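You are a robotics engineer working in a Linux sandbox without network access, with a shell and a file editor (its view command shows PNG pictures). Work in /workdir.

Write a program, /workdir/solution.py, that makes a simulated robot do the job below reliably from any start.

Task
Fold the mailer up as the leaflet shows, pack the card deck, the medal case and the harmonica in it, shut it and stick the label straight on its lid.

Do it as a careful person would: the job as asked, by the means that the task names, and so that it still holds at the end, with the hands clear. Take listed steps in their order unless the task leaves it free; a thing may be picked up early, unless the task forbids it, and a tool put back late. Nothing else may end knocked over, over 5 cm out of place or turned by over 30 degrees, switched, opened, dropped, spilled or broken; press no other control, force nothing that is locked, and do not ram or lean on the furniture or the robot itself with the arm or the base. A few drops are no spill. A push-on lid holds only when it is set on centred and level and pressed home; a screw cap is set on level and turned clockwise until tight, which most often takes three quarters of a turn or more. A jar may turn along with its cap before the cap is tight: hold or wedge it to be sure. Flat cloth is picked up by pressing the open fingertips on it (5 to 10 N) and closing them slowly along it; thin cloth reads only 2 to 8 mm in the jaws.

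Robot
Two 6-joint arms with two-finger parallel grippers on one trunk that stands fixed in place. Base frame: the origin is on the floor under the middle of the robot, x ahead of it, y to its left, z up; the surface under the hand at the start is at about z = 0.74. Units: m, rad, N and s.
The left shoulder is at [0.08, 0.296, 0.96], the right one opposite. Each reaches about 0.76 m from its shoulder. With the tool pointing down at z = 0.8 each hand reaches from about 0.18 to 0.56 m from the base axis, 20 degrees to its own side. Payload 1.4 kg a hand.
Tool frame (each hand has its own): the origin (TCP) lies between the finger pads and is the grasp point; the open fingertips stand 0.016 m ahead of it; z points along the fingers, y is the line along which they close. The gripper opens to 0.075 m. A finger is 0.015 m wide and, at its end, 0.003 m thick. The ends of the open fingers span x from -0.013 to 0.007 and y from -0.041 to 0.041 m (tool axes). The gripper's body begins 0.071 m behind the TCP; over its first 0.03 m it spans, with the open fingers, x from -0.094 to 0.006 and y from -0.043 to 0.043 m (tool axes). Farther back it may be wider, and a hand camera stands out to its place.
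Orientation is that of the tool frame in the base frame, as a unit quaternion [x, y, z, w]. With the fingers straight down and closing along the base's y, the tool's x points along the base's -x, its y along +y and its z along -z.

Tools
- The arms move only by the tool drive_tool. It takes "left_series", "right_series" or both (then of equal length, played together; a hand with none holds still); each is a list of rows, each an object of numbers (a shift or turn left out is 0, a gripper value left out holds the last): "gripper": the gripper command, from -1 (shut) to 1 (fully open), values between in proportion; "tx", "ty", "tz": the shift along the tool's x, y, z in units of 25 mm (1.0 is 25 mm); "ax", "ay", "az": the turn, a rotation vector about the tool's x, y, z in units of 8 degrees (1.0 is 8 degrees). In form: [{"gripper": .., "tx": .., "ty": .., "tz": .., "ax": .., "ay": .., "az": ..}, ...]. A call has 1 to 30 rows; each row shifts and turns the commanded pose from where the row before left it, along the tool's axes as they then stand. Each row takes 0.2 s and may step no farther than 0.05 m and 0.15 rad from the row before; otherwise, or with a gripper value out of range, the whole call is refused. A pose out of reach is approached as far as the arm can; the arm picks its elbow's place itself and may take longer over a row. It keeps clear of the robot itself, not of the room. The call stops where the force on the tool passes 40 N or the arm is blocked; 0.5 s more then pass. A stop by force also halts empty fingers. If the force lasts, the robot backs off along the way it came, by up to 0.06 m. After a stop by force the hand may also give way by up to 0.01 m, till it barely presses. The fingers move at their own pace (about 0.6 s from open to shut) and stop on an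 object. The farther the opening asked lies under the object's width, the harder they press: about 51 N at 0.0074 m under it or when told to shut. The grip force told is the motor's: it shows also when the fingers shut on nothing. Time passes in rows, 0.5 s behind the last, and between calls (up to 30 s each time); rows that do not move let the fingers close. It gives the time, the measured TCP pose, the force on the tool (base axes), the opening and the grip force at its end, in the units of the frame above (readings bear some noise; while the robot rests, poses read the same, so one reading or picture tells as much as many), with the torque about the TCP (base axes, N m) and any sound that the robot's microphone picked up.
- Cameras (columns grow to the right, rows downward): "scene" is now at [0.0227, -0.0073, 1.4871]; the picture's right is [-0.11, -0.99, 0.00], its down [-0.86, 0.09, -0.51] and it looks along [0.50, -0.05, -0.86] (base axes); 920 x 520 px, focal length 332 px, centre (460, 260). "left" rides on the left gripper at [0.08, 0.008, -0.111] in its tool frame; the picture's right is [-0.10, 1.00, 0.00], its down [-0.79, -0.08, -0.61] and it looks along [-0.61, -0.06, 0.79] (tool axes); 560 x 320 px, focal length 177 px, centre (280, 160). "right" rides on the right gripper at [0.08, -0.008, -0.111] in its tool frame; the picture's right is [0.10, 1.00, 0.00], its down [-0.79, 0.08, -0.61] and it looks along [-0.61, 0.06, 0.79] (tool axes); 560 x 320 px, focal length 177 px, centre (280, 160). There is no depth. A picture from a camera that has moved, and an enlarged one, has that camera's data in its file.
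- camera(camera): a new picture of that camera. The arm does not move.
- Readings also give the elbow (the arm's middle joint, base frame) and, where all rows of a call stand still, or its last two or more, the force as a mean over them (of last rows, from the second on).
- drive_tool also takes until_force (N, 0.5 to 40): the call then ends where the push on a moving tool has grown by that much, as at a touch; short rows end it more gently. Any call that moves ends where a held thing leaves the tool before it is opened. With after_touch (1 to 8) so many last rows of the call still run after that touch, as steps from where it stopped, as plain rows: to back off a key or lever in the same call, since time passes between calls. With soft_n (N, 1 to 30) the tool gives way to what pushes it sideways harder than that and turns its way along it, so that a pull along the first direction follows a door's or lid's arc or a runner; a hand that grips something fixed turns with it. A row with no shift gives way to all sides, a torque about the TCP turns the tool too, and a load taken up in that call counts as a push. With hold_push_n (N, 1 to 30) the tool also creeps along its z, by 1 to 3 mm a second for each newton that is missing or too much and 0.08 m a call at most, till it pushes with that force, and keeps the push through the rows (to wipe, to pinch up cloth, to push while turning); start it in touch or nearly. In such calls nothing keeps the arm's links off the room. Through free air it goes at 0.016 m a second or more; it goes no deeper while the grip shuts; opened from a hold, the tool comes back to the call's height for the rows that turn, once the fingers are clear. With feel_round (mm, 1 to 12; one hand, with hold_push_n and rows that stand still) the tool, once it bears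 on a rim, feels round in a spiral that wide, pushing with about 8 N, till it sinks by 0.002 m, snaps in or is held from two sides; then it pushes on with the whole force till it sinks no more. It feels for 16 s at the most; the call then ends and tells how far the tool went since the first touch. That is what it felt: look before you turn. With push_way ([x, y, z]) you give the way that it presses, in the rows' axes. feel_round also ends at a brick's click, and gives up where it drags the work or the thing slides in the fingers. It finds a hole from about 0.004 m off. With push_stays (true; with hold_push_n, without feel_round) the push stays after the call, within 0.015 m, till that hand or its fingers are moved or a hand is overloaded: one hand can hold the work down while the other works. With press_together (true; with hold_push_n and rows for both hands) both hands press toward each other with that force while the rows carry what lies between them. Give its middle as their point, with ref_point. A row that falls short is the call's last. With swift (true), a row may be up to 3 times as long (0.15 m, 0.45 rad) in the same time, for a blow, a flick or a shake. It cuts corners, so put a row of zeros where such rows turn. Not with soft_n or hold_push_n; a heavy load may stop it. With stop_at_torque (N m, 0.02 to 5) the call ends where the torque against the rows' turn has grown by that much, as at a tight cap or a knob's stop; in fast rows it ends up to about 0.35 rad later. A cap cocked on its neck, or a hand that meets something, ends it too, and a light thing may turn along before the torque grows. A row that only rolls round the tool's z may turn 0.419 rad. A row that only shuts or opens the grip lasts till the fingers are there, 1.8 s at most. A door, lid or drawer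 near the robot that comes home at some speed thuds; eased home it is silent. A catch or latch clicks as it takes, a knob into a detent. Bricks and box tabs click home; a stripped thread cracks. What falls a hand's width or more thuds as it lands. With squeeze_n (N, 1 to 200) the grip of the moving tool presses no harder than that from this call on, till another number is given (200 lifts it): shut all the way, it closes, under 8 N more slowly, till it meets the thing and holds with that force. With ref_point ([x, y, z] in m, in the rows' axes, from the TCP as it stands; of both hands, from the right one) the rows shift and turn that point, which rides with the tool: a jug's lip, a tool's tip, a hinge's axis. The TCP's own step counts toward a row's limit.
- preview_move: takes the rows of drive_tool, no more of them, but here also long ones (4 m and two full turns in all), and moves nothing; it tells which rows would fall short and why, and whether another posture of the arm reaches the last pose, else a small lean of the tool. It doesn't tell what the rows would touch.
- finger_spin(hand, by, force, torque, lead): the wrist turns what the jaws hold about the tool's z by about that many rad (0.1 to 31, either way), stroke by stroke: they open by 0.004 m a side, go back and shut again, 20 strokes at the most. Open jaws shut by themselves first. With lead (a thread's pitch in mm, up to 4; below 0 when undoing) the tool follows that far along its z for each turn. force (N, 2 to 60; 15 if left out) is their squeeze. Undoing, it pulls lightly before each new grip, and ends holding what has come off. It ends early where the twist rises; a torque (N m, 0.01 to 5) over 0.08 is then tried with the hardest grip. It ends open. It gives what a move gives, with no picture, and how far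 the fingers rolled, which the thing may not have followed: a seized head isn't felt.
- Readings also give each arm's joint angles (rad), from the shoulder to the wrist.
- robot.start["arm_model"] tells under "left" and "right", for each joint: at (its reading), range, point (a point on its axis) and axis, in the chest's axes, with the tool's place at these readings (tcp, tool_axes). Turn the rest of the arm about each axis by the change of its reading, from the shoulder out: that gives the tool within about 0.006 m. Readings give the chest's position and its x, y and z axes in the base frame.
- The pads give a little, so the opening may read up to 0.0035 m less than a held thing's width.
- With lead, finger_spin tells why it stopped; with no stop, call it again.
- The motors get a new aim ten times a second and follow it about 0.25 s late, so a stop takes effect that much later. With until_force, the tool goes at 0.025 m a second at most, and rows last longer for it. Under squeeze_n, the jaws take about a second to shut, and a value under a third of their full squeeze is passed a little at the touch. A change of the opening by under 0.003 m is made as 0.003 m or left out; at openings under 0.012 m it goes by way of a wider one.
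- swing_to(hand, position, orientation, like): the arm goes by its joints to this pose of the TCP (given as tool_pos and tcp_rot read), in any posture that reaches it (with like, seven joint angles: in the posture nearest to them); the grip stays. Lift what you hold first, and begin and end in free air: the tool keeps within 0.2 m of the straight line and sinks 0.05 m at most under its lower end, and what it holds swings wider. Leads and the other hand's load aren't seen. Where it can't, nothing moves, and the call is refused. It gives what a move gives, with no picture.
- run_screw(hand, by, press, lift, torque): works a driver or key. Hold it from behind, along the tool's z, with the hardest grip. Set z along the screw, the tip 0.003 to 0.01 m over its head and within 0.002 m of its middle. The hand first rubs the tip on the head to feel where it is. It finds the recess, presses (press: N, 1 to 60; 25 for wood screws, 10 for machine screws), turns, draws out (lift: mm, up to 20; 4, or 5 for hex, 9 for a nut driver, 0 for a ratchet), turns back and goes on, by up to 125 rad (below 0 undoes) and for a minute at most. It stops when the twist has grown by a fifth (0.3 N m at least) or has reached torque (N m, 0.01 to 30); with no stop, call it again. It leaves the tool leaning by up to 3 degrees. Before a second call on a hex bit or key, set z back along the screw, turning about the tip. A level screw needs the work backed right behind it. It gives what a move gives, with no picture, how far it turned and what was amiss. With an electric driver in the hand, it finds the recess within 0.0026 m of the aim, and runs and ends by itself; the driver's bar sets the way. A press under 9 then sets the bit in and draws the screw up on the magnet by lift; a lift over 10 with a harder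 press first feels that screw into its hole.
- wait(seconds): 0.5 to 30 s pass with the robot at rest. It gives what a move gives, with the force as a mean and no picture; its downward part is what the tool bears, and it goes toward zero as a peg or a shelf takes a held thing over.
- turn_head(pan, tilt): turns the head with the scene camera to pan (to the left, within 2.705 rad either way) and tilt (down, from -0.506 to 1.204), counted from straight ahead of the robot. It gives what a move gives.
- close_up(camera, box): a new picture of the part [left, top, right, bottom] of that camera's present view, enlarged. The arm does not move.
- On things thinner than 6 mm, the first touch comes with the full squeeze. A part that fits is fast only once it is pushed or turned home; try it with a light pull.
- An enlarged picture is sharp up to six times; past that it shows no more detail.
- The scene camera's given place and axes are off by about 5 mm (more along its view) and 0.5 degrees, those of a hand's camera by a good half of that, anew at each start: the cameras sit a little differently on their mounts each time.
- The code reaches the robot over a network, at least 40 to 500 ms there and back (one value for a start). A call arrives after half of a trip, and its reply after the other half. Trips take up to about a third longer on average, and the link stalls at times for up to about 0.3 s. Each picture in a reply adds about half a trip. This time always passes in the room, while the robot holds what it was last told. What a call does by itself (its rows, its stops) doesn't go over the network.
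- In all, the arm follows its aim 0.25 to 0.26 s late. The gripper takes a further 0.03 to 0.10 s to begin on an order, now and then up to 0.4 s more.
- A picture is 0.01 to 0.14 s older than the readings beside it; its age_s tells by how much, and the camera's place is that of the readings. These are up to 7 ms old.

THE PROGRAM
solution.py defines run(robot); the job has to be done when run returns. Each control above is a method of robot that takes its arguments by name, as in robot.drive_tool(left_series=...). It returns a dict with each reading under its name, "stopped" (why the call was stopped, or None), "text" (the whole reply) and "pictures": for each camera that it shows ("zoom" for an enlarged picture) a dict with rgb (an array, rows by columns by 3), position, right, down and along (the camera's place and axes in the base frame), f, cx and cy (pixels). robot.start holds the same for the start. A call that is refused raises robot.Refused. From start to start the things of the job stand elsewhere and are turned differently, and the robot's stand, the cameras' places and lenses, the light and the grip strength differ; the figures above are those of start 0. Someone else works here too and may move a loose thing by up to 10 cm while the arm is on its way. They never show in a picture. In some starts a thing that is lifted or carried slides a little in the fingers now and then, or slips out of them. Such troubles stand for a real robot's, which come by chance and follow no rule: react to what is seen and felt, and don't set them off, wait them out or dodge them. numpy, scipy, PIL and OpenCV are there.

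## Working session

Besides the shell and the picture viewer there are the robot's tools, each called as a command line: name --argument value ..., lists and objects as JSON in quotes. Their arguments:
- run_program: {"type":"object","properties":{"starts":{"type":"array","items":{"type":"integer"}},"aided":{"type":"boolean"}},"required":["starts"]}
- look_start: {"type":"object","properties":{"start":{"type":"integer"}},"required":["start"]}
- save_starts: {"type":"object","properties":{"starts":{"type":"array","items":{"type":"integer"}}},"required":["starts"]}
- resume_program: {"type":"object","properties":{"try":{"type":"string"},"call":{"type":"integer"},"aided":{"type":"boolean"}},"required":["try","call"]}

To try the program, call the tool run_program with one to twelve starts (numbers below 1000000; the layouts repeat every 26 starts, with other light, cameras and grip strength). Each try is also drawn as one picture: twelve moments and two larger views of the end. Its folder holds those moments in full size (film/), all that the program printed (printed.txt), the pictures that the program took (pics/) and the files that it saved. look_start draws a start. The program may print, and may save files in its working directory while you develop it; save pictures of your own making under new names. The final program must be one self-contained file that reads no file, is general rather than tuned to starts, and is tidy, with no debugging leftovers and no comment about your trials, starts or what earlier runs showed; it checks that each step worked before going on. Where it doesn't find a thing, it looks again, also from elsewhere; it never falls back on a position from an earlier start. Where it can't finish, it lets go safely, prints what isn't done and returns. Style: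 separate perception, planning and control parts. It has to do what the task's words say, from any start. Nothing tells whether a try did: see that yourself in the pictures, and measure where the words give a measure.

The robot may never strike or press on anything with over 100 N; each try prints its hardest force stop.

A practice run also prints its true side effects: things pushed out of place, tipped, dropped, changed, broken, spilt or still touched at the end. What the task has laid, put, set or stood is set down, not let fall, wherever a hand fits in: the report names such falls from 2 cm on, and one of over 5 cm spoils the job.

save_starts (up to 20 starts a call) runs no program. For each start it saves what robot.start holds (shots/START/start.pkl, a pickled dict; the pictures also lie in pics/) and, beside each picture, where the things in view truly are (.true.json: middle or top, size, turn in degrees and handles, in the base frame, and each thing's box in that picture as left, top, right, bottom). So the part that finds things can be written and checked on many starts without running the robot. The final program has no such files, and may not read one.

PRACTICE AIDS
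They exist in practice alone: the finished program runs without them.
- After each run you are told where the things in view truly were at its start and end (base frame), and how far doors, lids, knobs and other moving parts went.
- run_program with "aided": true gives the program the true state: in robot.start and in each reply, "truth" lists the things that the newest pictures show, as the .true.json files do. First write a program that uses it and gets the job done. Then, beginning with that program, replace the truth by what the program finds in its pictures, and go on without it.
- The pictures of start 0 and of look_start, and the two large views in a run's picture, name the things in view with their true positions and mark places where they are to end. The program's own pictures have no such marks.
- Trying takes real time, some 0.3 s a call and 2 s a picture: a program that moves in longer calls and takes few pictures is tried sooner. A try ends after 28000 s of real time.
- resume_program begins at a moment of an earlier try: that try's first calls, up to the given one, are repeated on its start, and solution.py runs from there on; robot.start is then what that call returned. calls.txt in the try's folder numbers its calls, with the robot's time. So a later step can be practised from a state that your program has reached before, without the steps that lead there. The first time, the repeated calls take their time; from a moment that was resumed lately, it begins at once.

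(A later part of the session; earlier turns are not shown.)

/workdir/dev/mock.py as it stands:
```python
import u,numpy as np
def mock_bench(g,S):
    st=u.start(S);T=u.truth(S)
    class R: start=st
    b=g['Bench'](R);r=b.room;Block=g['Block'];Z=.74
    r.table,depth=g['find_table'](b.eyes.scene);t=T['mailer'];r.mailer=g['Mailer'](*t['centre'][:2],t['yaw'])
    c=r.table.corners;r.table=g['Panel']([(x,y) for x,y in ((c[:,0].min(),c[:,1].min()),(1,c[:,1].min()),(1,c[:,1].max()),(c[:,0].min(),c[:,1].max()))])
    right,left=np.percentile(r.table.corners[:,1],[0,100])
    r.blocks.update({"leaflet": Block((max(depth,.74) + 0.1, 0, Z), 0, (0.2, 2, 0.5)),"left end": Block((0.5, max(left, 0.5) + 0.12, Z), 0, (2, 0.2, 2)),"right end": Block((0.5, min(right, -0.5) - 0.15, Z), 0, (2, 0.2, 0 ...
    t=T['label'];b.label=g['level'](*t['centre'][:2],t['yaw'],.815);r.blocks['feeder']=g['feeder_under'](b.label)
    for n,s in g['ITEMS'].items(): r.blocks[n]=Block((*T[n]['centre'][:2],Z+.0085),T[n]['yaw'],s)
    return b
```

```bash
cd /workdir; ls; wc -l src/*.py; cat dev/dry.py; cat dev/dryfix.py; cat dev/mk
```

```text
dev
exp
old
pics
runs
shots
solution.py
src
start0
    82 src/a_geo.py
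   160 src/b_arm.py
   173 src/c_mailer.py
    91 src/d1_view.py
   147 src/d2_track.py
   145 src/d3_things.py
    78 src/d4_calib.py
    36 src/d5_eyes.py
   264 src/e1_room.py
   182 src/e2_strokes.py
   220 src/e5_layout.py
   162 src/f_control.py
    76 src/g1_bench.py
    92 src/g2_survey.py
   117 src/g3_items.py
   192 src/g4_walls.py
    14 src/h_run.py
  2231 total
"""Dry run of solution.py: ideal robot, perception faked."""
import sys,os,re,io,time,numpy as np;sys.path.insert(0,'/workdir/dev');import u
from mock import mock_bench
from scipy.spatial.transform import Rotation as Ro
class R:
    class Refused(Exception): pass
    def __init__(s,S): s.start=u.start(S);s.r={k:v for k,v in s.start.items() if k not in('truth','pictures')};s.rows=0;s.r['text']='';s.w={'left':0,'right':0}
    def drive_tool(s,**k):
        for h in('left','right'):
            for w in k.get(h+'_series') or []:
                A=Ro.from_quat(s.r[h+'_tcp_rot']);t=np.array([w.get(a,0) for a in('tx','ty','tz')])*.025;v=np.radians([w.get(a,0)*8 for a in('ax','ay','az')])
                assert np.linalg.norm(t)<=.05 and np.linalg.norm(v)<=.15
                s.r[h+'_tool_pos']=list(s.r[h+'_tool_pos']+A.apply(t));s.r[h+'_tcp_rot']=list((A*Ro.from_rotvec(v)).as_quat());s.rows+=1
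                if 'gripper' in w:
                    if w['gripper']>-1: s.w[h]=0
                    s.r[h+'_width']=max(s.w[h],(w['gripper']+1)/2*.075)
        return dict(s.r)
    def __getattr__(s,n): return lambda **k:dict(s.r,pictures=s.start['pictures'])
os.makedirs('/tmp/dry%d'%os.getpid(),exist_ok=True);os.chdir('/tmp/dry%d'%os.getpid())
pat=sys.argv[2] if len(sys.argv)>2 else 'FAILED|File|Setback|Error'
for S in eval(sys.argv[1]):
    g={};exec(compile(open('/workdir/solution.py').read(),'solution.py','exec'),g);g.pop('STATE',0);r=R(S);m=mock_bench(g,S);t0=time.time()
    def find_mailer(b): b.room.table,b.room.blocks,b.room.mailer,b.label=m.room.table,m.room.blocks,m.room.mailer,m.label
    g['STEPS']=(('',find_mailer),('',lambda b:0),('',lambda b:0))+g['STEPS'][3:]
    def sight(b,name,*a):
        if name in g['ITEMS']:
            for h in r.w: r.w[h]=g['ITEMS'][name][1]
        return True
    g['sight_thing']=sight;g['find_blank']=lambda v:(None,1);g['measure_blank']=lambda b,r:0
    for n in('overview','close_up','from_hand'): setattr(g['Eyes'],n,lambda s,*a:s.scene)
    g['fit_mailer']=lambda v,m,s:(m,s*0,0)
    pd=g['plan_drag']
    def plan_drag(room,st):
        t=pd(room,st);g['NEXT']=t and st[len(t['left'])-1];return t
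    g['plan_drag']=plan_drag;da=g['drag_along']
    def drag(b,t,*a): da(b,t,*a);b.room.mailer=g['NEXT']
    g['drag_along']=drag;rel=g['Bench'].release;di=g['draw_item']
    def draw(b,n):
        di(b,n);B=b.room.blocks[n];b.room.blocks[n]=g['Block'](B.centre-[.1,0,0],B.yaw,B.size)
    g['draw_item']=draw
    exec(open('/workdir/dev/dryfix.py').read(),g)
    g['run'](r);print(S,'rows',r.rows,'t%.0f'%(time.time()-t0),'|'.join(l.strip() for l in open('log.txt') if re.search(pat,l))[-600:],flush=True)

#!/usr/bin/env python3
# usage: dev/mk exp [run:checkpoint[:start]] -> solution.py
import sys,glob,base64,os,pickle
os.chdir('/workdir');a=sys.argv[1:]
src=''.join(open(f).read() for f in sorted(glob.glob('src/*.py'))+['dev/h2.py'])
if len(a)>1:
    r,c=a[1].split(':');f=glob.glob('runs/%03d_*/cp_%s.pkl'%(int(r),c))[0];b=open(f,'rb').read()
    src+='\nSTATE=%r\n'%base64.b64encode(b).decode();print('resume',os.path.dirname(f),'call',pickle.loads(b)['n'])
for e in a[0].split('+'): src+='\n'+open(f'exp/{e}.py').read()
open('solution.py','w').write(src);compile(src,'solution.py','exec')
```

```bash
cd /workdir; cat src/a_geo.py src/c_mailer.py src/f_control.py
```

```text
import numpy as np
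import cv2
from scipy.ndimage import map_coordinates
from scipy.optimize import least_squares
from scipy.spatial.transform import Rotation

# ======================================================================
# Geometry
# ======================================================================

EX, EY, EZ = np.eye(3)
SIDES = ("left", "right")
TABLE_Z = 0.74


def unit(v):
    v = np.asarray(v, float)
    return v / np.maximum(np.linalg.norm(v, axis=-1, keepdims=True), 1e-12)


def dot(a, b):
    return np.sum(a * b, axis=-1)


def rotation(vector):
    """Rotation matrix of a rotation vector (rad); also for a stack of them."""
    return Rotation.from_rotvec(vector).as_matrix()


def rotation_vector(matrix):
    return Rotation.from_matrix(matrix).as_rotvec()


def turned(axis, degrees):
    """Matrix of a turn about a unit axis; also for a stack of angles."""
    x, y, z = axis
    cross = np.array([[0, -z, y], [z, 0, -x], [-y, x, 0]], float)
    angle = np.radians(degrees)[..., None, None]
    return np.eye(3) + np.sin(angle) * cross + (1 - np.cos(angle)) * cross @ cross


def frame(axes=np.eye(3), origin=(0, 0, 0)):
    """Homogeneous transform; axes and origin may be stacks."""
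    axes, origin = np.asarray(axes, float), np.asarray(origin, float)
    result = np.zeros(np.broadcast_shapes(axes.shape[:-2], origin.shape[:-1]) + (4, 4))
    result[..., :3, :3] = axes
    result[..., :3, 3] = origin
    result[..., 3, 3] = 1
    return result


def inverse(T):
    axes = np.swapaxes(T[..., :3, :3], -1, -2)
    return frame(axes, -(axes @ T[..., :3, 3:])[..., 0])


def place(T, points):
    """Points given in the frame T, in the frame that T is given in."""
    points = np.asarray(points, float)
    if points.ndim == 1:
        return T[..., :3, :3] @ points + T[..., :3, 3]
    return points @ np.swapaxes(T[..., :3, :3], -1, -2) + T[..., None, :3, 3]


def level(x, y, yaw, z=TABLE_Z):
    """The frame of a thing that lies level; also for stacks."""
    return frame(turned(EZ, yaw), np.stack(np.broadcast_arrays(x, y, z), -1))


def yaw_of(T):
    return np.degrees(np.arctan2(T[..., 1, 0], T[..., 0, 0]))


def ramp(rows, step):
    """Rows filled in between the given ones, about `step` apart in their first column."""
    rows = np.array(rows, float)
    firsts = np.linspace(rows[0, 0], rows[-1, 0], int((rows[-1, 0] - rows[0, 0]) / step) + 2)
    return np.transpose([np.interp(firsts, rows[:, 0], column) for column in rows.T])


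def wrap(degrees, period=360):
    return (degrees + period / 2) % period - period / 2


# ======================================================================
# Model of the mailer and of the room
# ======================================================================

CARD = 0.003
SIGN = {"left": -1, "right": 1}
OTHER = {"left": "right", "right": "left"}


class Panel:
    """A convex piece of the blank, in the flat blank's axes: x right, y toward the lid, z up."""

    def __init__(self, corners, parent=None, hinge=(0, 0), outward=(1, 0)):
        corners = np.array(corners, float)
        if cv2.contourArea(corners.astype(np.float32), oriented=True) < 0:
            corners = corners[::-1]
        self.corners = np.c_[corners, np.zeros(len(corners))]
        self.normals = unit(np.cross(np.roll(self.corners, -1, 0) - self.corners, EZ))
        self.parent = parent
        self.hinge = np.array([*hinge, 0.0])
        self.outward = np.array([*outward, 0.0])
        self.axis = np.cross(self.outward, EZ)

    def outside(self, points):
        """How far points lie outside the outline, seen along the panel's normal."""
        return (points @ self.normals.T - dot(self.corners, self.normals)).max(-1)


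def blank_panels():
    def both_ways(half):
        return half + [(-x, y) for x, y in half[::-1]]

    panels = {
        "base": Panel(both_ways([(0.0983, -0.059), (0.0983, 0.059)])),
        "front wall": Panel(both_ways([(0.095, -0.1315), (0.095, -0.059)]), "base", (0, -0.059), (0, -1)),
        "back wall": Panel(both_ways([(0.095, 0.059), (0.095, 0.132)]), "base", (0, 0.059), (0, 1)),
        "lid": Panel(both_ways([(0.0868, 0.132), (0.0868, 0.2469)]), "back wall", (0, 0.132), (0, 1)),
        "tuck flap": Panel(both_ways([(0.0822, 0.2469), (0.0822, 0.2935), (0.0763, 0.3076), (0.0622, 0.3135)]),
                           "lid", (0, 0.2469), (0, 1))}
    ear = [(0.095, 0.0625), (0.146, 0.0625), (0.149, 0.0655), (0.149, 0.115), (0.123, 0.128), (0.095, 0.130)]
    wing = [(0.0868, 0.1335), (0.105, 0.137), (0.120, 0.146), (0.136, 0.163), (0.150, 0.183), (0.150, 0.2175),
            (0.0868, 0.240)]

    def strip(near, far, near_half, far_half):
        return [(near, -near_half), (far, -far_half), (far, far_half), (near, near_half)]

    for side, s in SIGN.items():
        for name, corners, parent, hinge in (
                ("front ear", [(x, -y) for x, y in ear], "front wall", 0.095),
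                ("back ear", ear, "back wall", 0.095),
                ("lid wing", wing, "lid", 0.0868),
                ("outer wall", strip(0.0983, 0.1713, 0.0605, 0.0605), "base", 0.0983),
                ("wall top", strip(0.1713, 0.1782, 0.0565, 0.0565), side + " outer wall", 0.1713),
                ("inner wall", strip(0.1782, 0.2487, 0.0565, 0.054), side + " wall top", 0.1782)):
            panels[f"{side} {name}"] = Panel([(s * x, y) for x, y in corners], parent, (s * hinge, 0), (s, 0))
    return panels


PANELS = blank_panels()
CREASES = [name for name in PANELS if name != "base"]


def off_blank(points):
    """How far points lie outside the flat blank."""
    return np.min([panel.outside(points) for panel in PANELS.values()], axis=0)


class Rim:
    """Points along the rims of all panels, with their panel's number and the ways along and out of the rim."""

    def __init__(self, step):
        rows = []
        for number, panel in enumerate(PANELS.values()):
            for a, b, out in zip(panel.corners, np.roll(panel.corners, -1, 0), panel.normals):
                count = max(1, round(np.linalg.norm(b - a) / step))
                rows += [(number, a + (b - a) * (k + 0.5) / count, unit(b - a), out) for k in range(count)]
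        self.panel, self.points, self.along, self.out = (np.array(column) for column in zip(*rows))
        x, y = np.abs(self.points[:, 0]), self.points[:, 1]
        self.plain = ~((x < 0.014) & (y < -0.13) | (x > 0.248) & (np.abs(np.abs(y) - 0.0315) < 0.014))
        self.cut = off_blank(self.points + 0.0007 * self.out) > 0
        self.open = self.plain & (off_blank(self.points + 0.009 * self.out) > 0.007)


RIM = Rim(0.008)
OUTLINE = RIM.points[RIM.cut]


def spots_on(names, step, inset=0.0):
    """A grid of points on some panels of the flat blank."""
    grid = np.stack(np.meshgrid(np.arange(-0.27, 0.27, step), np.arange(-0.12, 0.32, step), 0.0), -1).reshape(-1, 3)
    return grid[np.min([PANELS[name].outside(grid) for name in names], axis=0) < -inset]


class Mailer:
    """Where the mailer lies and how far each crease is folded (degrees); the numbers may be stacks."""

    def __init__(self, x, y, yaw, angles=None):
        self.x, self.y, self.yaw = x, y, yaw
        self.angles = dict(angles or dict.fromkeys(CREASES, 0.0))
        self.pose = level(x, y, yaw, TABLE_Z + CARD / 2)

    @staticmethod
    def of(numbers):
        x, y, yaw, *angles = np.moveaxis(numbers, -1, 0)
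        return Mailer(x, y, yaw, zip(CREASES, angles))

    def numbers(self):
        return np.array([self.x, self.y, self.yaw, *(self.angles[name] for name in CREASES)], float)

    def folded(self, angles):
        return Mailer(self.x, self.y, self.yaw, {**self.angles, **angles})

    def moved(self, x, y, yaw):
        return Mailer(x, y, yaw, self.angles)

    def frames(self):
        """For each panel, the transform from the flat blank's axes to the room."""
        frames = {"base": self.pose}
        for name in CREASES:
            panel = PANELS[name]
            fold = turned(panel.axis, self.angles[name])
            frames[name] = frames[panel.parent] @ frame(fold, panel.hinge - fold @ panel.hinge)
        return frames

    def lying(self):
        """The panels that lie flat on the table."""
        return [name for name, T in self.frames().items() if T[2, 2] > 0.998 and T[2, 3] < TABLE_Z + 0.02]

    def point(self, x, y, z):
        return place(self.pose, [x, y, z])

    def way(self, x, y, z):
        return self.pose[:3, :3] @ unit([x, y, z])

    def distance(self, points, skip=()):
        """Distance of points from the card."""
        nearest = np.full(points.shape[:-1], np.inf)
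        for name, T in self.frames().items():
            if name not in skip:
                local = (points - T[:3, 3]) @ T[:3, :3]
                across = np.abs(local[..., 2]) - CARD / 2
                along = PANELS[name].outside(local)
                gap = np.hypot(np.maximum(across, 0), np.maximum(along, 0)) + np.minimum(np.maximum(across, along), 0)
                nearest = np.minimum(nearest, gap)
        return nearest


class Block:
    """An upright box: an item, the feeder, the leaflet's stand, the robot's platform."""

    def __init__(self, centre, yaw, size):
        self.centre, self.yaw, self.size = np.array(centre, float), yaw, np.array(size, float)
        self.pose = frame(turned(EZ, yaw), self.centre)

    def distance(self, points):
        beyond = np.abs((points - self.centre) @ self.pose[:3, :3]) - self.size / 2
        return np.linalg.norm(np.maximum(beyond, 0), axis=-1) + np.minimum(beyond.max(-1), 0)

    def corners(self):
        return place(self.pose, np.array([(x, y, z) for x in (-1, 1) for y in (-1, 1) for z in (-1, 1)]) * self.size / 2)


def feeder_under(label):
    return Block(place(label, [0, 0.038, -0.0375]), yaw_of(label), (0.12, 0.118, 0.075))


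ITEMS = {"card deck": (0.088, 0.056, 0.017), "medal case": (0.08, 0.05, 0.017), "harmonica": (0.102, 0.027, 0.017)}
LABEL = (0.07, 0.09)
LABEL_Z = TABLE_Z + 0.075
PLATFORM = Block((-0.05, 0, 0.885), 0, (0.41, 0.84, 0.045))
TRUNK = Block((-0.03, 0, 1.1), 0, (0.18, 0.14, 0.9))


# ======================================================================
# Control
# ======================================================================

class Setback(Exception):
    """A step did not go as planned."""


class Hand:
    """One arm's model, what it was last told and what it last read."""

    def __init__(self, start, side):
        self.side = side
        self.arm = Arm(start, side)
        self.read(start)
        self.adopt_reading()

    def read(self, reply):
        axes = Rotation.from_quat(reply[self.side + "_tcp_rot"]).as_matrix()
        self.read_pose = frame(axes, reply[self.side + "_tool_pos"])
        self.q = self.arm.solve(self.read_pose)[0]
        self.opening = reply[self.side + "_width"]

    def adopt_reading(self):
        self.command = self.read_pose
        self.aim = self.q
        self.lead = np.zeros(6)
        self.goal = Waypoint(self.pose[:3, :3], place(self.pose, TIP), opening=self.opening)

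    @property
    def pose(self):
        return self.arm.true_tool(self.q)

    def postures(self):
        """Joint angles and opening, as they are and as they are commanded."""
        return [(self.q, self.opening), (self.arm.solve(self.command)[0], self.opening)]

    def miss(self):
        """From where the goal's tool point is to where it should be."""
        return self.goal.target - place(self.pose, self.goal.point)

    def force(self):
        """The force that the tool exerts, from how far the soft joints trail their command."""
        torques = JOINT_STIFFNESS * (self.arm.solve(self.command)[0] - self.q)
        J = self.arm.jacobian(self.q, self.goal.point)[:3]
        weights = 1 / (JOINT_STIFFNESS * JOINT_LAG)
        return np.linalg.lstsq(J.T * weights[:, None], torques * weights, rcond=None)[0]

    def motor_aims(self, waypoints):
        """Joint angles at the waypoints, and what is added to them to exert the waypoints' forces."""
        q, _ = self.arm.reach(np.array([w.pose for w in waypoints]))
        J = [self.arm.jacobian(angles, w.point)[:3] for angles, w in zip(q, waypoints)]
        return q, np.array([j.T @ w.force for j, w in zip(J, waypoints)]) / JOINT_STIFFNESS


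class Controller:
    """Turns waypoints into rows for the robot."""

    def __init__(self, robot):
        self.robot = robot
        self.hands = {side: Hand(robot.start, side) for side in SIDES}
        self.settings = {}

    def take(self, reply):
        for hand in self.hands.values():
            hand.read(reply)
        return reply

    def wait(self, seconds):
        self.take(self.robot.wait(seconds=seconds))

    def follow(self, pace=0.008, **paths):
        """Lead each named hand through its waypoints; `pace` is the longest step (m) in 0.2 s."""
        count = max(len(path) for path in paths.values())
        fine = {side: [] for side in paths}
        for i in range(count):
            legs = {}
            for side, path in paths.items():
                begin = fine[side][-1] if fine[side] else self.hands[side].goal
                legs[side] = (begin, path[min(i, len(path) - 1)])
            steps = max(self.steps_for(side, *leg, pace) for side, leg in legs.items())
            for side, (begin, end) in legs.items():
                fine[side] += [begin.toward(end, (k + 1) / steps) for k in range(steps)]
        self.play({side: (*self.hands[side].motor_aims(path), path) for side, path in fine.items()})

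    def steps_for(self, side, begin, end, pace):
        hand = self.hands[side]
        q, push = hand.motor_aims([begin, end])
        first, last = hand.arm.tool(q + push)
        length = np.linalg.norm(last[:3, 3] - first[:3, 3])
        turn = np.linalg.norm(rotation_vector(first[:3, :3].T @ last[:3, :3]))
        return max(1, int(np.ceil(max(length / pace, turn / min(0.12, 10 * pace)))))

    def play(self, plans):
        """Send joint aims (angles, additions for force, waypoints) to the robot, ahead by the joints' friction."""
        commands = {}
        for side, (q, push, path) in plans.items():
            hand = self.hands[side]
            commands[side] = []
            for angles, extra in zip(q, push):
                hand.lead = np.clip(hand.lead + 2 * (angles - hand.aim), -JOINT_LAG, JOINT_LAG)
                hand.aim = angles
                commands[side].append(hand.arm.tool(angles + extra + hand.lead))
        rows = {side: [] for side in plans}
        for i in range(len(next(iter(commands.values())))):
            steps = {side: inverse(self.hands[side].command) @ poses[i] for side, poses in commands.items()}
            parts = 1 + int(max(max(np.linalg.norm(d[:3, 3]) / 0.048, np.linalg.norm(rotation_vector(d[:3, :3])) / 0.145)
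                                for d in steps.values()))
            for side, step in steps.items():
                rows[side] += self.rows_for(step, parts, plans[side][2][i].opening)
                self.hands[side].command = commands[side][i]
        for side, (_, _, path) in plans.items():
            hand = self.hands[side]
            hand.goal = path[-1].but(opening=hand.goal.opening if path[-1].opening is None else path[-1].opening)
        for i in range(0, len(next(iter(rows.values()))), 30):
            series = {side + "_series": rows[side][i:i + 30] for side in rows}
            reply = self.take(self.robot.drive_tool(**series, **self.settings))
            self.settings = {}
            if reply["stopped"]:
                for side in rows:
                    self.hands[side].adopt_reading()
                raise Setback("a move was stopped: " + reply["stopped"])

    @staticmethod
    def rows_for(step, parts, opening):
        turn = rotation_vector(step[:3, :3]) / parts
        rows = []
        for k in range(parts):
            shift = rotation(-k * turn) @ step[:3, 3] / parts
            values = np.r_[shift / 0.025, np.degrees(turn) / 8]
            rows.append(dict(zip(("tx", "ty", "tz", "ax", "ay", "az"), map(float, values))))
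            if opening is not None:
                rows[-1]["gripper"] = float(np.clip(2 * opening / WIDE_OPEN - 1, -1, 1))
        return rows

    def move(self, side, *path, pace=0.008):
        self.follow(pace, **{side: list(path)})

    def glide(self, side, joints, end):
        """Go through free air along straight lines between joint angles, ending at the waypoint `end`."""
        q = [joints[0]]
        for a, b in zip(joints[:-1], joints[1:]):
            steps = int(np.ceil(np.abs((b - a) / [0.08, 0.08, 0.1, 0.14, 0.14, 0.14]).max() + 1e-9))
            q += list(np.linspace(a, b, steps + 1)[1:])
        q = np.array(q[1:])
        self.play({side: (q, 0 * q, [end] * len(q))})

    def confirm(self, side):
        """Restate the command in absolute terms, as the robot alters rows that come too near itself."""
        command = self.hands[side].command
        try:
            self.take(self.robot.swing_to(hand=side, position=command[:3, 3].tolist(),
                                          orientation=Rotation.from_matrix(command[:3, :3]).as_quat().tolist()))
        except self.robot.Refused:
            pass

    def grip(self, side, force):
        """Shut the jaws on a thing, pressing no harder than `force` (N)."""
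        self.settings = {"squeeze_n": force}
        self.move(side, *[self.hands[side].goal.but(opening=0)] * 6)
```

```bash
cd /workdir; cat src/b_arm.py src/e1_room.py
```

```text
# ======================================================================
# Model of an arm
# ======================================================================

UPPER_ARM, FOREARM, FOREARM_OFFSET, WRIST_LINK = 0.264, 0.245, 0.060, 0.074
SHOULDER_OFFSET = 0.020
TCP_FROM_WRIST = np.array([0.044, 0.0, 0.1664])
USED_JOINTS = [0, 1, 3, 4, 5, 6]
LINK_MASSES = (1.47, 0.98, 0.47, 0.40, 0.60)
JOINT_STIFFNESS = np.array([80.0, 80.0, 80.0, 10.0, 10.0, 10.0])
JOINT_LAG = np.array([0.0025, 0.005, 0.003, 0.002, 0.004, 0.0035])
TIP = np.array([0.001, 0.0, 0.016])
WIDE_OPEN = 0.075

# Spread of an arm's errors: joint zeros, tilt and shift of its foot, shift and turn of its camera, sag.
ERROR_SPREAD = np.repeat([0.04, 0.04, 0.014, 0.009, 0.003, 0.005, 0.003, 0.003], 3)


def capsule_spheres(capsules):
    """Rows (link, x, y, z, radius) that fill capsules given as (link, end, end, radius)."""
    rows = []
    for link, a, b, radius in capsules:
        count = int(np.ceil(np.linalg.norm(np.subtract(a, b)) / max(radius, 0.008))) + 1
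        rows += [(link, *centre, radius) for centre in np.linspace(a, b, count)]
    return np.array(rows)


BODY_SPHERES = capsule_spheres(
    [(5, (x, -0.029, -0.086), (x, 0.029, -0.086), 0.018) for x in (-0.078, -0.055, -0.033, -0.010)]
    + [(5, (-0.01, 0, -0.115), (0.07, 0, -0.118), 0.010), (5, (0.087, 0, -0.12), (0.087, 0, -0.12), 0.021),
       (4, (0, 0, 0), (0, 0, 0.06), 0.034), (3, (-0.04, 0, 0.074), (-0.066, 0, 0.074), 0.039),
       (3, (-0.04, 0, 0.03), (-0.05, 0, 0.06), 0.027), (3, (0, -0.02, 0), (0, 0.02, 0), 0.034),
       (2, (-0.055, 0, 0.02), (-0.06, 0, 0.22), 0.037), (2, (0, -0.02, 0), (0, 0.02, 0), 0.042),
       (1, (0, 0, 0.12), (0, 0, 0.24), 0.04)])

# A finger is a wedge: by height z, the far end of its slanted edge and its half thickness.
FINGER_SPHERES = capsule_spheres(
    [(5, (0.006 - r, r, z), (far + r, r, z), r) for z, far, r in (
        (0.0145, -0.005, 0.0015), (0.008, -0.012, 0.0025), (0.0, -0.020, 0.0037), (-0.01, -0.030, 0.0052),
        (-0.021, -0.041, 0.0068), (-0.034, -0.054, 0.0087), (-0.047, -0.073, 0.0105), (-0.06, -0.094, 0.0125))])
NO_LOAD = np.zeros((0, 5))


class Arm:
    """Kinematics of one arm. Joint angles and poses may be stacks."""

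    def __init__(self, start, side):
        self.side = side
        model = start["arm_model"][side]
        self.limits = np.array(model["range"])[USED_JOINTS]
        points = np.array(model["point"]) + start["chest position"]
        self.base = np.array([points[0][0], points[0][1], points[1][2]])
        self.errors = np.zeros(len(ERROR_SPREAD))
        self.load = NO_LOAD

    def links(self, q):
        """Frames of the turret, upper arm, forearm, wrist link, wrist and tool."""
        q = np.asarray(q, float)
        zero = np.zeros_like(q[..., 0])
        out = np.stack([np.cos(q[..., 0]), -np.sin(q[..., 0]), zero], -1)
        across = np.stack([np.sin(q[..., 0]), np.cos(q[..., 0]), zero], -1)

        def pitched(angle):
            c, s = np.cos(angle)[..., None], np.sin(angle)[..., None]
            return out * c - EZ * s, out * s + EZ * c

        def axes(x, y, z):
            return np.stack([x, y, z], -1)

        x2, z2 = pitched(q[..., 1])
        x3, z3 = pitched(q[..., 1] + q[..., 2])
        x4, z4 = pitched(q[..., 1] + q[..., 2] + q[..., 3])
        shoulder = self.base + SHOULDER_OFFSET * out
        elbow = shoulder + UPPER_ARM * z2
        knuckle = elbow + FOREARM * z3 - FOREARM_OFFSET * x3
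        wrist = knuckle + WRIST_LINK * z4
        c5, s5, c6, s6 = (f(q[..., j, None]) for j in (4, 5) for f in (np.cos, np.sin))
        z5, y5 = z4 * s5 - across * c5, across * s5 + z4 * c5
        tool = axes(x4 * c6 - y5 * s6, x4 * s6 + y5 * c6, z5)
        all_axes = [axes(out, across, EZ + 0 * out), axes(x2, across, z2), axes(x3, across, z3),
                    axes(x4, across, z4), axes(x4, y5, z5), tool]
        origins = [self.base + 0 * out, shoulder, elbow, knuckle, wrist, wrist + tool @ TCP_FROM_WRIST]
        return frame(np.stack(all_axes, -3), np.stack(origins, -2))

    def tool(self, q):
        return self.links(q)[..., 5, :, :]

    def solve(self, T):
        """Joint angles for tool poses, and how far inside its limits the arm then is (rad)."""
        x, z = T[..., :3, 0], T[..., :3, 2]
        wrist = T[..., :3, 3] - T[..., :3, :3] @ TCP_FROM_WRIST - self.base
        q1 = -np.arctan2(wrist[..., 1], wrist[..., 0])
        out = np.stack([np.cos(q1), -np.sin(q1), 0 * q1], -1)
        across = np.stack([np.sin(q1), np.cos(q1), 0 * q1], -1)
        pitch = np.arctan2(dot(z, out), z[..., 2]) % (2 * np.pi)
        q5 = np.arccos(np.clip(-dot(z, across), -1, 1))
        x4 = out * np.cos(pitch)[..., None] - EZ * np.sin(pitch)[..., None]
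        q6 = np.arctan2(-dot(x, np.cross(z, x4)), dot(x, x4))
        r = dot(wrist, out) - SHOULDER_OFFSET - WRIST_LINK * np.sin(pitch)
        h = wrist[..., 2] - WRIST_LINK * np.cos(pitch)
        lower = np.hypot(FOREARM, FOREARM_OFFSET)
        cosine = (r * r + h * h - UPPER_ARM ** 2 - lower ** 2) / (2 * UPPER_ARM * lower)
        bend = np.arccos(np.clip(cosine, -1, 1))
        q2 = np.arctan2(r, h) - np.arctan2(lower * np.sin(bend), UPPER_ARM + lower * np.cos(bend))
        q3 = bend + np.arctan2(FOREARM_OFFSET, FOREARM)
        q = np.stack([q1, q2, q3, pitch - q2 - q3, q5, q6], -1)
        slack = np.minimum(q - self.limits[:, 0], self.limits[:, 1] - q).min(-1)
        return q, np.minimum(slack, (0.985 - cosine) * 2)

    def jacobian(self, q, point=(0, 0, 0)):
        """Rates of a tool point's place and of the tool's turn, by joint."""
        L = self.links(q)
        axes = np.stack([-L[..., 0, :3, 2], L[..., 1, :3, 1], L[..., 2, :3, 1], L[..., 3, :3, 1],
                         -L[..., 4, :3, 0], -L[..., 5, :3, 2]], -2)
        arms = place(L[..., 5, :, :], point)[..., None, :] - L[..., :3, 3][..., [0, 1, 2, 3, 4, 4], :]
        return np.swapaxes(np.concatenate([np.cross(axes, arms), axes], -1), -1, -2)

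    def weight_torques(self, q):
        """Torque of the arm's own weight on each joint (N m)."""
        L = self.links(q)
        origins = L[..., :3, 3]
        centres = [(origins[..., 1, :] + origins[..., 2, :]) / 2, (origins[..., 2, :] + origins[..., 3, :]) / 2,
                   (origins[..., 3, :] + origins[..., 4, :]) / 2, origins[..., 4, :],
                   place(L[..., 5, :, :], [-0.04, 0, -0.1])]
        axes = [L[..., 1, :3, 1], L[..., 2, :3, 1], L[..., 3, :3, 1], -L[..., 4, :3, 0], -L[..., 5, :3, 2]]
        torques = np.zeros(np.shape(q))
        for j, pivot in enumerate((1, 2, 3, 4, 4)):
            for mass, centre in zip(LINK_MASSES[j:], centres[j:]):
                lever = centre - origins[..., pivot, :]
                torques[..., j + 1] += 9.81 * mass * dot(np.cross(lever, -EZ), axes[j])
        return torques

    def mount(self, errors):
        """How the arm's foot truly stands, against where it is said to stand."""
        tilt = rotation(errors[6:9])
        return frame(tilt, self.base + errors[9:12] - tilt @ self.base)

    def true_links(self, q, errors=None):
        errors = self.errors if errors is None else errors
        bent = q + errors[:6] + errors[18:24] * self.weight_torques(q)
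        return self.mount(errors) @ self.links(bent)

    def true_tool(self, q, errors=None):
        return self.true_links(q, errors)[..., 5, :, :]

    def reach(self, T):
        """Motor angles that truly bring the tool to T, and the slack to the limits."""
        bent, stretch = self.solve(inverse(self.mount(self.errors)) @ T)
        q = bent - self.errors[:6] - self.errors[18:24] * self.weight_torques(bent)
        stretch = np.minimum(stretch, self.solve(self.tool(q))[1])
        return q, stretch

    def spheres(self, q, opening):
        """Centres and radii of spheres that cover the arm; the fingers' come first."""
        fingers = np.concatenate([(FINGER_SPHERES + [0, 0, opening / 2, 0, 0]) * [1, 1, s, 1, 1] for s in (1, -1)])
        table = np.concatenate([fingers, BODY_SPHERES, self.load])
        L = self.true_links(q)[..., table[:, 0].astype(int), :, :]
        return (L[..., :3, :3] @ table[:, 1:4, None])[..., 0] + L[..., :3, 3], table[:, 4]


# ======================================================================
# Planning: room for the arms
# ======================================================================

ARM_GAP = 0.02
FINGER_COUNT = 2 * len(FINGER_SPHERES)
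BULKY = np.r_[0:FINGER_COUNT:3, FINGER_COUNT:FINGER_COUNT + len(BODY_SPHERES)]


def leaning(toward, degrees):
    """Straight down, leant by so many degrees toward a level direction."""
    angle = np.radians(degrees)[..., None]
    return unit(toward) * np.sin(angle) - EZ * np.cos(angle)


def aimed(along, edge):
    """Tool axes: the fingers point along `along`, their straight edge (and the camera) faces `edge`."""
    z = unit(along)
    x = unit(edge - dot(edge, z)[..., None] * z)
    return np.stack([x, np.cross(z, x), z], -1)


def fingertip(axes, toward, opening):
    """The tool point at the end of the inner face of the finger that lies toward `toward`."""
    return TIP + EY * np.sign(axes[:, 1] @ toward) * opening / 2


class Waypoint:
    """A tool point brought to a place, with a jaw opening and a force that the tool is to exert there."""

    def __init__(self, axes, target, point=TIP, opening=None, force=(0, 0, 0)):
        self.axes, self.target, self.point = axes, np.array(target, float), np.array(point, float)
        self.opening, self.force = opening, np.array(force, float)

    @property
    def pose(self):
        return frame(self.axes, self.target - self.axes @ self.point)

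    def but(self, shift=(0, 0, 0), **changes):
        values = {**vars(self), **changes}
        values["target"] = values["target"] + np.asarray(shift, float)
        return Waypoint(**values)

    def slack(self, shift=(0, 0, 0), **changes):
        """The same without a force."""
        return self.but(shift, force=(0, 0, 0), **changes)

    def drawn_back(self, distance, **changes):
        return self.slack(-distance * self.axes[:, 2], **changes)

    def toward(self, other, share):
        turn = rotation_vector(self.axes.T @ other.axes)
        begin = place(self.pose, other.point)
        opening = other.opening
        if opening is not None and self.opening is not None and self.opening > 0:
            opening = self.opening + (opening - self.opening) * share
        return Waypoint(self.axes @ rotation(turn * share), begin + (other.target - begin) * share, other.point,
                        opening, self.force + (other.force - self.force) * share)


class Room:
    """What the arms have to keep clear of."""

    def __init__(self, hands):
        self.hands = hands
        self.mailer = None
        self.table = None
        self.blocks = {}

    def gaps(self, side, q, opening, mailer=None, skip=(), other=None):
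        """Clearances of the fingers and of the rest of the arm, by obstacle, for stacks of joint angles."""
        centres, radii = self.hands[side].arm.spheres(q, opening)
        distances = {"table": centres[..., 2] - TABLE_Z}
        for name, block in {**self.blocks, "platform": PLATFORM, "trunk": TRUNK}.items():
            if name not in skip:
                distances[name] = block.distance(centres) - (ARM_GAP if block in (PLATFORM, TRUNK) else 0)
        mailer = mailer or self.mailer
        if mailer and "mailer" not in skip:
            distances["mailer"] = mailer.distance(centres, skip)
        if "arm" not in skip:
            partner = self.hands[OTHER[side]]
            theirs, their_radii = partner.arm.spheres(*(other or (partner.q, partner.opening)))
            squares = dot(centres, centres)[..., None] + dot(theirs, theirs) - 2 * centres @ theirs.T
            distances["arm"] = (np.sqrt(np.maximum(squares, 0)) - their_radii).min(-1) - ARM_GAP
        return {name: ((d - radii)[..., :FINGER_COUNT].min(-1), (d - radii)[..., FINGER_COUNT:].min(-1))
                for name, d in distances.items()}

    def clearance(self, side, q, opening, **options):
        return np.min([np.minimum(*pair) for pair in self.gaps(side, q, opening, **options).values()], axis=0)

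    def poke_margin(self, side, q, mailer, opening=0):
        """Clearance from things, where the very ends of the fingers may touch."""
        centres, radii = self.hands[side].arm.spheres(q, opening)
        allowance = np.zeros(len(radii))
        allowance[:FINGER_COUNT] = np.tile(np.interp(FINGER_SPHERES[:, 3], [-0.05, -0.01, 0.008], [0, 0.008, 0.03]), 2)
        distances = [centres[..., 2] - TABLE_Z, mailer.distance(centres)]
        distances += [block.distance(centres) for block in self.blocks.values()]
        return (np.min(distances, axis=0) - radii + allowance).min(-1)

    def robot_margin(self, side, q, others=None, opening=0):
        """Clearance from the robot's own body and from postures of the other arm (its present one by default)."""
        partner = self.hands[OTHER[side]]
        centres, radii = self.hands[side].arm.spheres(q, opening)
        centres, radii = centres[..., BULKY, :], radii[BULKY]
        nearest = np.minimum(PLATFORM.distance(centres), TRUNK.distance(centres))
        for posture in partner.postures() if others is None else others:
            theirs, their_radii = (values[BULKY] for values in partner.arm.spheres(*posture))
            squares = dot(centres, centres)[..., None] + dot(theirs, theirs) - 2 * centres @ theirs.T
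            nearest = np.minimum(nearest, (np.sqrt(np.maximum(squares, 0)) - their_radii).min(-1))
        return (nearest - radii).min(-1) - ARM_GAP

    def route(self, side, begin, end, opening, margin=0.02, skip=()):
        """Joint angles from begin to end between which straight lines keep clear, or None."""
        arm = self.hands[side].arm
        at_ends = self.clearance(side, np.array([begin, end]), opening, skip=skip)
        tips = place(arm.tool(np.array([begin, end])), TIP)

        def is_free(a, b):
            q = np.linspace(a, b, int(np.abs(b - a).max() / 0.04) + 2)
            away = np.linalg.norm(place(arm.tool(q), TIP)[:, None] - tips, axis=-1)
            needed = np.minimum(margin, (at_ends - 0.002 + 0.2 * away).min(-1))
            return bool(np.all(self.clearance(side, q, opening, skip=skip) >= needed))

        def escapes(q):
            T = arm.tool(q)
            for shift in (0.06 * EZ, -0.06 * T[:3, 2], 0.12 * EZ, -0.12 * T[:3, 2], 0.06 * EZ - 0.06 * T[:3, 2]):
                angles, slack = arm.solve(frame(T[:3, :3], T[:3, 3] + shift))
                if slack > 0:
                    yield angles

        if is_free(begin, end):
            return [begin, end]
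        trees = [[[q]] + [[q, via] for via in escapes(q) if is_free(q, via)] for q in (begin, end)]
        for first in trees[0]:
            for last in trees[1]:
                if is_free(first[-1], last[-1]):
                    return first + last[::-1]
        random = np.random.default_rng(0)
        for attempt in range(300):
            grown, facing = trees[attempt % 2], trees[1 - attempt % 2]
            via = grown[random.integers(len(grown))][-1] if attempt % 3 else (begin + end) / 2
            via = via + random.normal(0, 0.25, 6) * [1, 1, 1, 1, 1, 2] + [0, -0.1, 0, 0, 0, 0]
            if arm.solve(arm.tool(via))[1] < 0.05 or np.any(via < arm.limits[:, 0]) or np.any(via > arm.limits[:, 1]):
                continue
            branch, partner = (min(tree, key=lambda b: np.abs(b[-1] - via).sum()) for tree in (grown, facing))
            if is_free(branch[-1], via):
                grown.append(branch + [via])
                if is_free(via, partner[-1]):
                    joined = grown[-1] + partner[::-1]
                    return joined[::-1] if attempt % 2 else joined
        return None


TIP_CORNERS = TIP + np.array([(x, y, 0) for x in (-0.005, 0.005) for y in (-0.003, 0.003)])
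POKE_AXES = np.array([aimed(leaning(turned(EZ, way) @ EX, lean), turned(EZ, way + roll) @ EX)
                      for lean in (8, 20, 32, 44, 56, 68) for way in range(0, 360, 45 if lean < 10 else 20)
                      for roll in range(0, 360, 30)])


class Touch:
    """A spot that the shut fingertips press on, the way they press, the force and the mailer's shape meanwhile."""

    def __init__(self, spot, way, force, mailer):
        self.spot, self.way, self.force, self.mailer = spot, unit(way), np.array(force, float), mailer

    def tool_points(self, axes):
        """The part of the tips that meets the spot first."""
        weights = np.exp((self.way @ axes) @ TIP_CORNERS.T / 0.0007)
        return weights @ TIP_CORNERS / weights.sum(-1, keepdims=True)

    def waypoint(self, axes):
        return Waypoint(axes, self.spot, self.tool_points(axes), 0, self.force)


def rate_pokes(room, side, touch, axes, others):
    """Joint angles and margins (m) for the tool axes that may serve for a touch."""
    arm = room.hands[side].arm
    axes = axes[axes[:, :, 2] @ touch.way > -0.15]
    q, slack = arm.reach(frame(axes, touch.spot - (axes @ touch.tool_points(axes)[..., None])[..., 0]))
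    keep = slack > 0.08
    axes, q, slack = axes[keep], q[keep], slack[keep]
    give = touch.force @ arm.jacobian(q, TIP)[:, :3] / JOINT_STIFFNESS
    aims = q + give
    margin = np.minimum(np.minimum(slack, arm.solve(arm.tool(aims))[1]) * 0.08, (0.3 - np.abs(give).max(1)) * 0.2)
    for stage in range(3):
        keep = np.argsort(-margin)[:np.clip(np.sum(margin > 0.002), 40, None)]
        axes, q, aims, margin = axes[keep], q[keep], aims[keep], margin[keep]
        if stage == 0:
            margin = np.minimum(margin, room.poke_margin(side, q, touch.mailer))
        elif stage == 1:
            for angles in (q, aims):
                margin = np.minimum(margin, room.robot_margin(side, angles, others))
    return axes, q, margin


def plan_pokes(room, side, touches, keys=6, others=None):
    """Waypoints for a row of touches, with the tool turned so that it keeps clear; and the least margin."""
    chosen = np.unique(np.linspace(0, len(touches) - 1, keys).round().astype(int))
    layers, costs, links = [], None, []
    for k in chosen:
        axes, q, margin = rate_pokes(room, side, touches[k], POKE_AXES, others)
        if len(q) == 0:
            return None, -np.inf
        own = np.exp(-margin / 0.007) + 0.01 * np.abs(q[:, 5]) + 0.03 * axes[:, 2, 2]
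        if layers:
            total = costs[:, None] + 0.3 * np.sum((layers[-1][1][:, None] - q) ** 2, axis=-1)
            links.append(total.argmin(0))
            own = own + total.min(0)
        costs = own
        layers.append((axes, q, margin))
    picks = [costs.argmin()]
    for link in links[::-1]:
        picks.insert(0, link[picks[0]])
    key_q = np.array([layer[1][i] for layer, i in zip(layers, picks)])
    q = np.stack([np.interp(np.arange(len(touches)), chosen, column) for column in key_q.T], -1)
    axes = room.hands[side].arm.true_tool(q)[:, :3, :3]
    return [t.waypoint(a) for t, a in zip(touches, axes)], min(layer[2][i] for layer, i in zip(layers, picks))


HOLD_AXES = np.array([aimed(leaning(turned(EZ, way) @ EX, lean), turned(EZ, way + roll) @ EX)
                      for lean in (10, 20, 30, 40) for way in range(0, 360, 20) for roll in range(0, 360, 30)])


def some(things, count):
    return [things[k] for k in np.linspace(0, len(things) - 1, count).round().astype(int)]


def postures_on(hand, path, count=5):
    """Commanded joint angles and openings here and there along a path."""
    path = some(path, count)
    return [(q, w.opening or 0) for q, w in zip(sum(hand.motor_aims(path)), path)]


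def plan_hold(room, side, spots, shapes, others, force):
    """How to press the card down at one of some spots, clear of its shapes and of the other arm's postures."""
    arm = room.hands[side].arm
    axes, spots = np.tile(HOLD_AXES, (len(spots), 1, 1)), np.repeat(spots, len(HOLD_AXES), 0)
    q, slack = arm.reach(frame(axes, spots - axes @ TIP))
    give = -arm.jacobian(q, TIP)[:, 2] / JOINT_STIFFNESS
    forces = np.minimum(force, 0.2 / np.abs(give).max(1))
    aims = q + give * forces[:, None]
    margin = np.minimum(np.minimum(slack, arm.solve(arm.tool(aims))[1]) * 0.08, 0.025)

    def from_things(k):
        gaps = room.gaps(side, q[k], 0, skip=["mailer", "arm"])
        return np.min([body if name == "table" else np.minimum(tips + 0.008, body) for name, (tips, body) in gaps.items()], 0)

    def from_card(k):
        gaps = [room.gaps(side, q[k], 0, shape, shape.lying() + ["arm"])["mailer"] for shape in shapes]
        return np.min([np.minimum(tips + 0.008, body) for tips, body in gaps], 0)

    def from_robot(k):
        return np.minimum(room.robot_margin(side, q[k], others), room.robot_margin(side, aims[k], others))

    live = np.flatnonzero(slack > 0.15)
    if len(live) == 0:
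        return None
    for clearance in (from_things, from_robot, from_card):
        margin[live] = np.minimum(margin[live], clearance(live))
        live = live[np.argsort(-margin[live] - 0.0005 * forces[live])[:max(60, len(live) // 2)]]
    best = live[np.argmax((margin + 0.0005 * forces - 0.004 * axes[:, 2, 2] - 0.001 * np.abs(q[:, 5]))[live])]
    return Waypoint(axes[best], spots[best], opening=0, force=-forces[best] * EZ)
```

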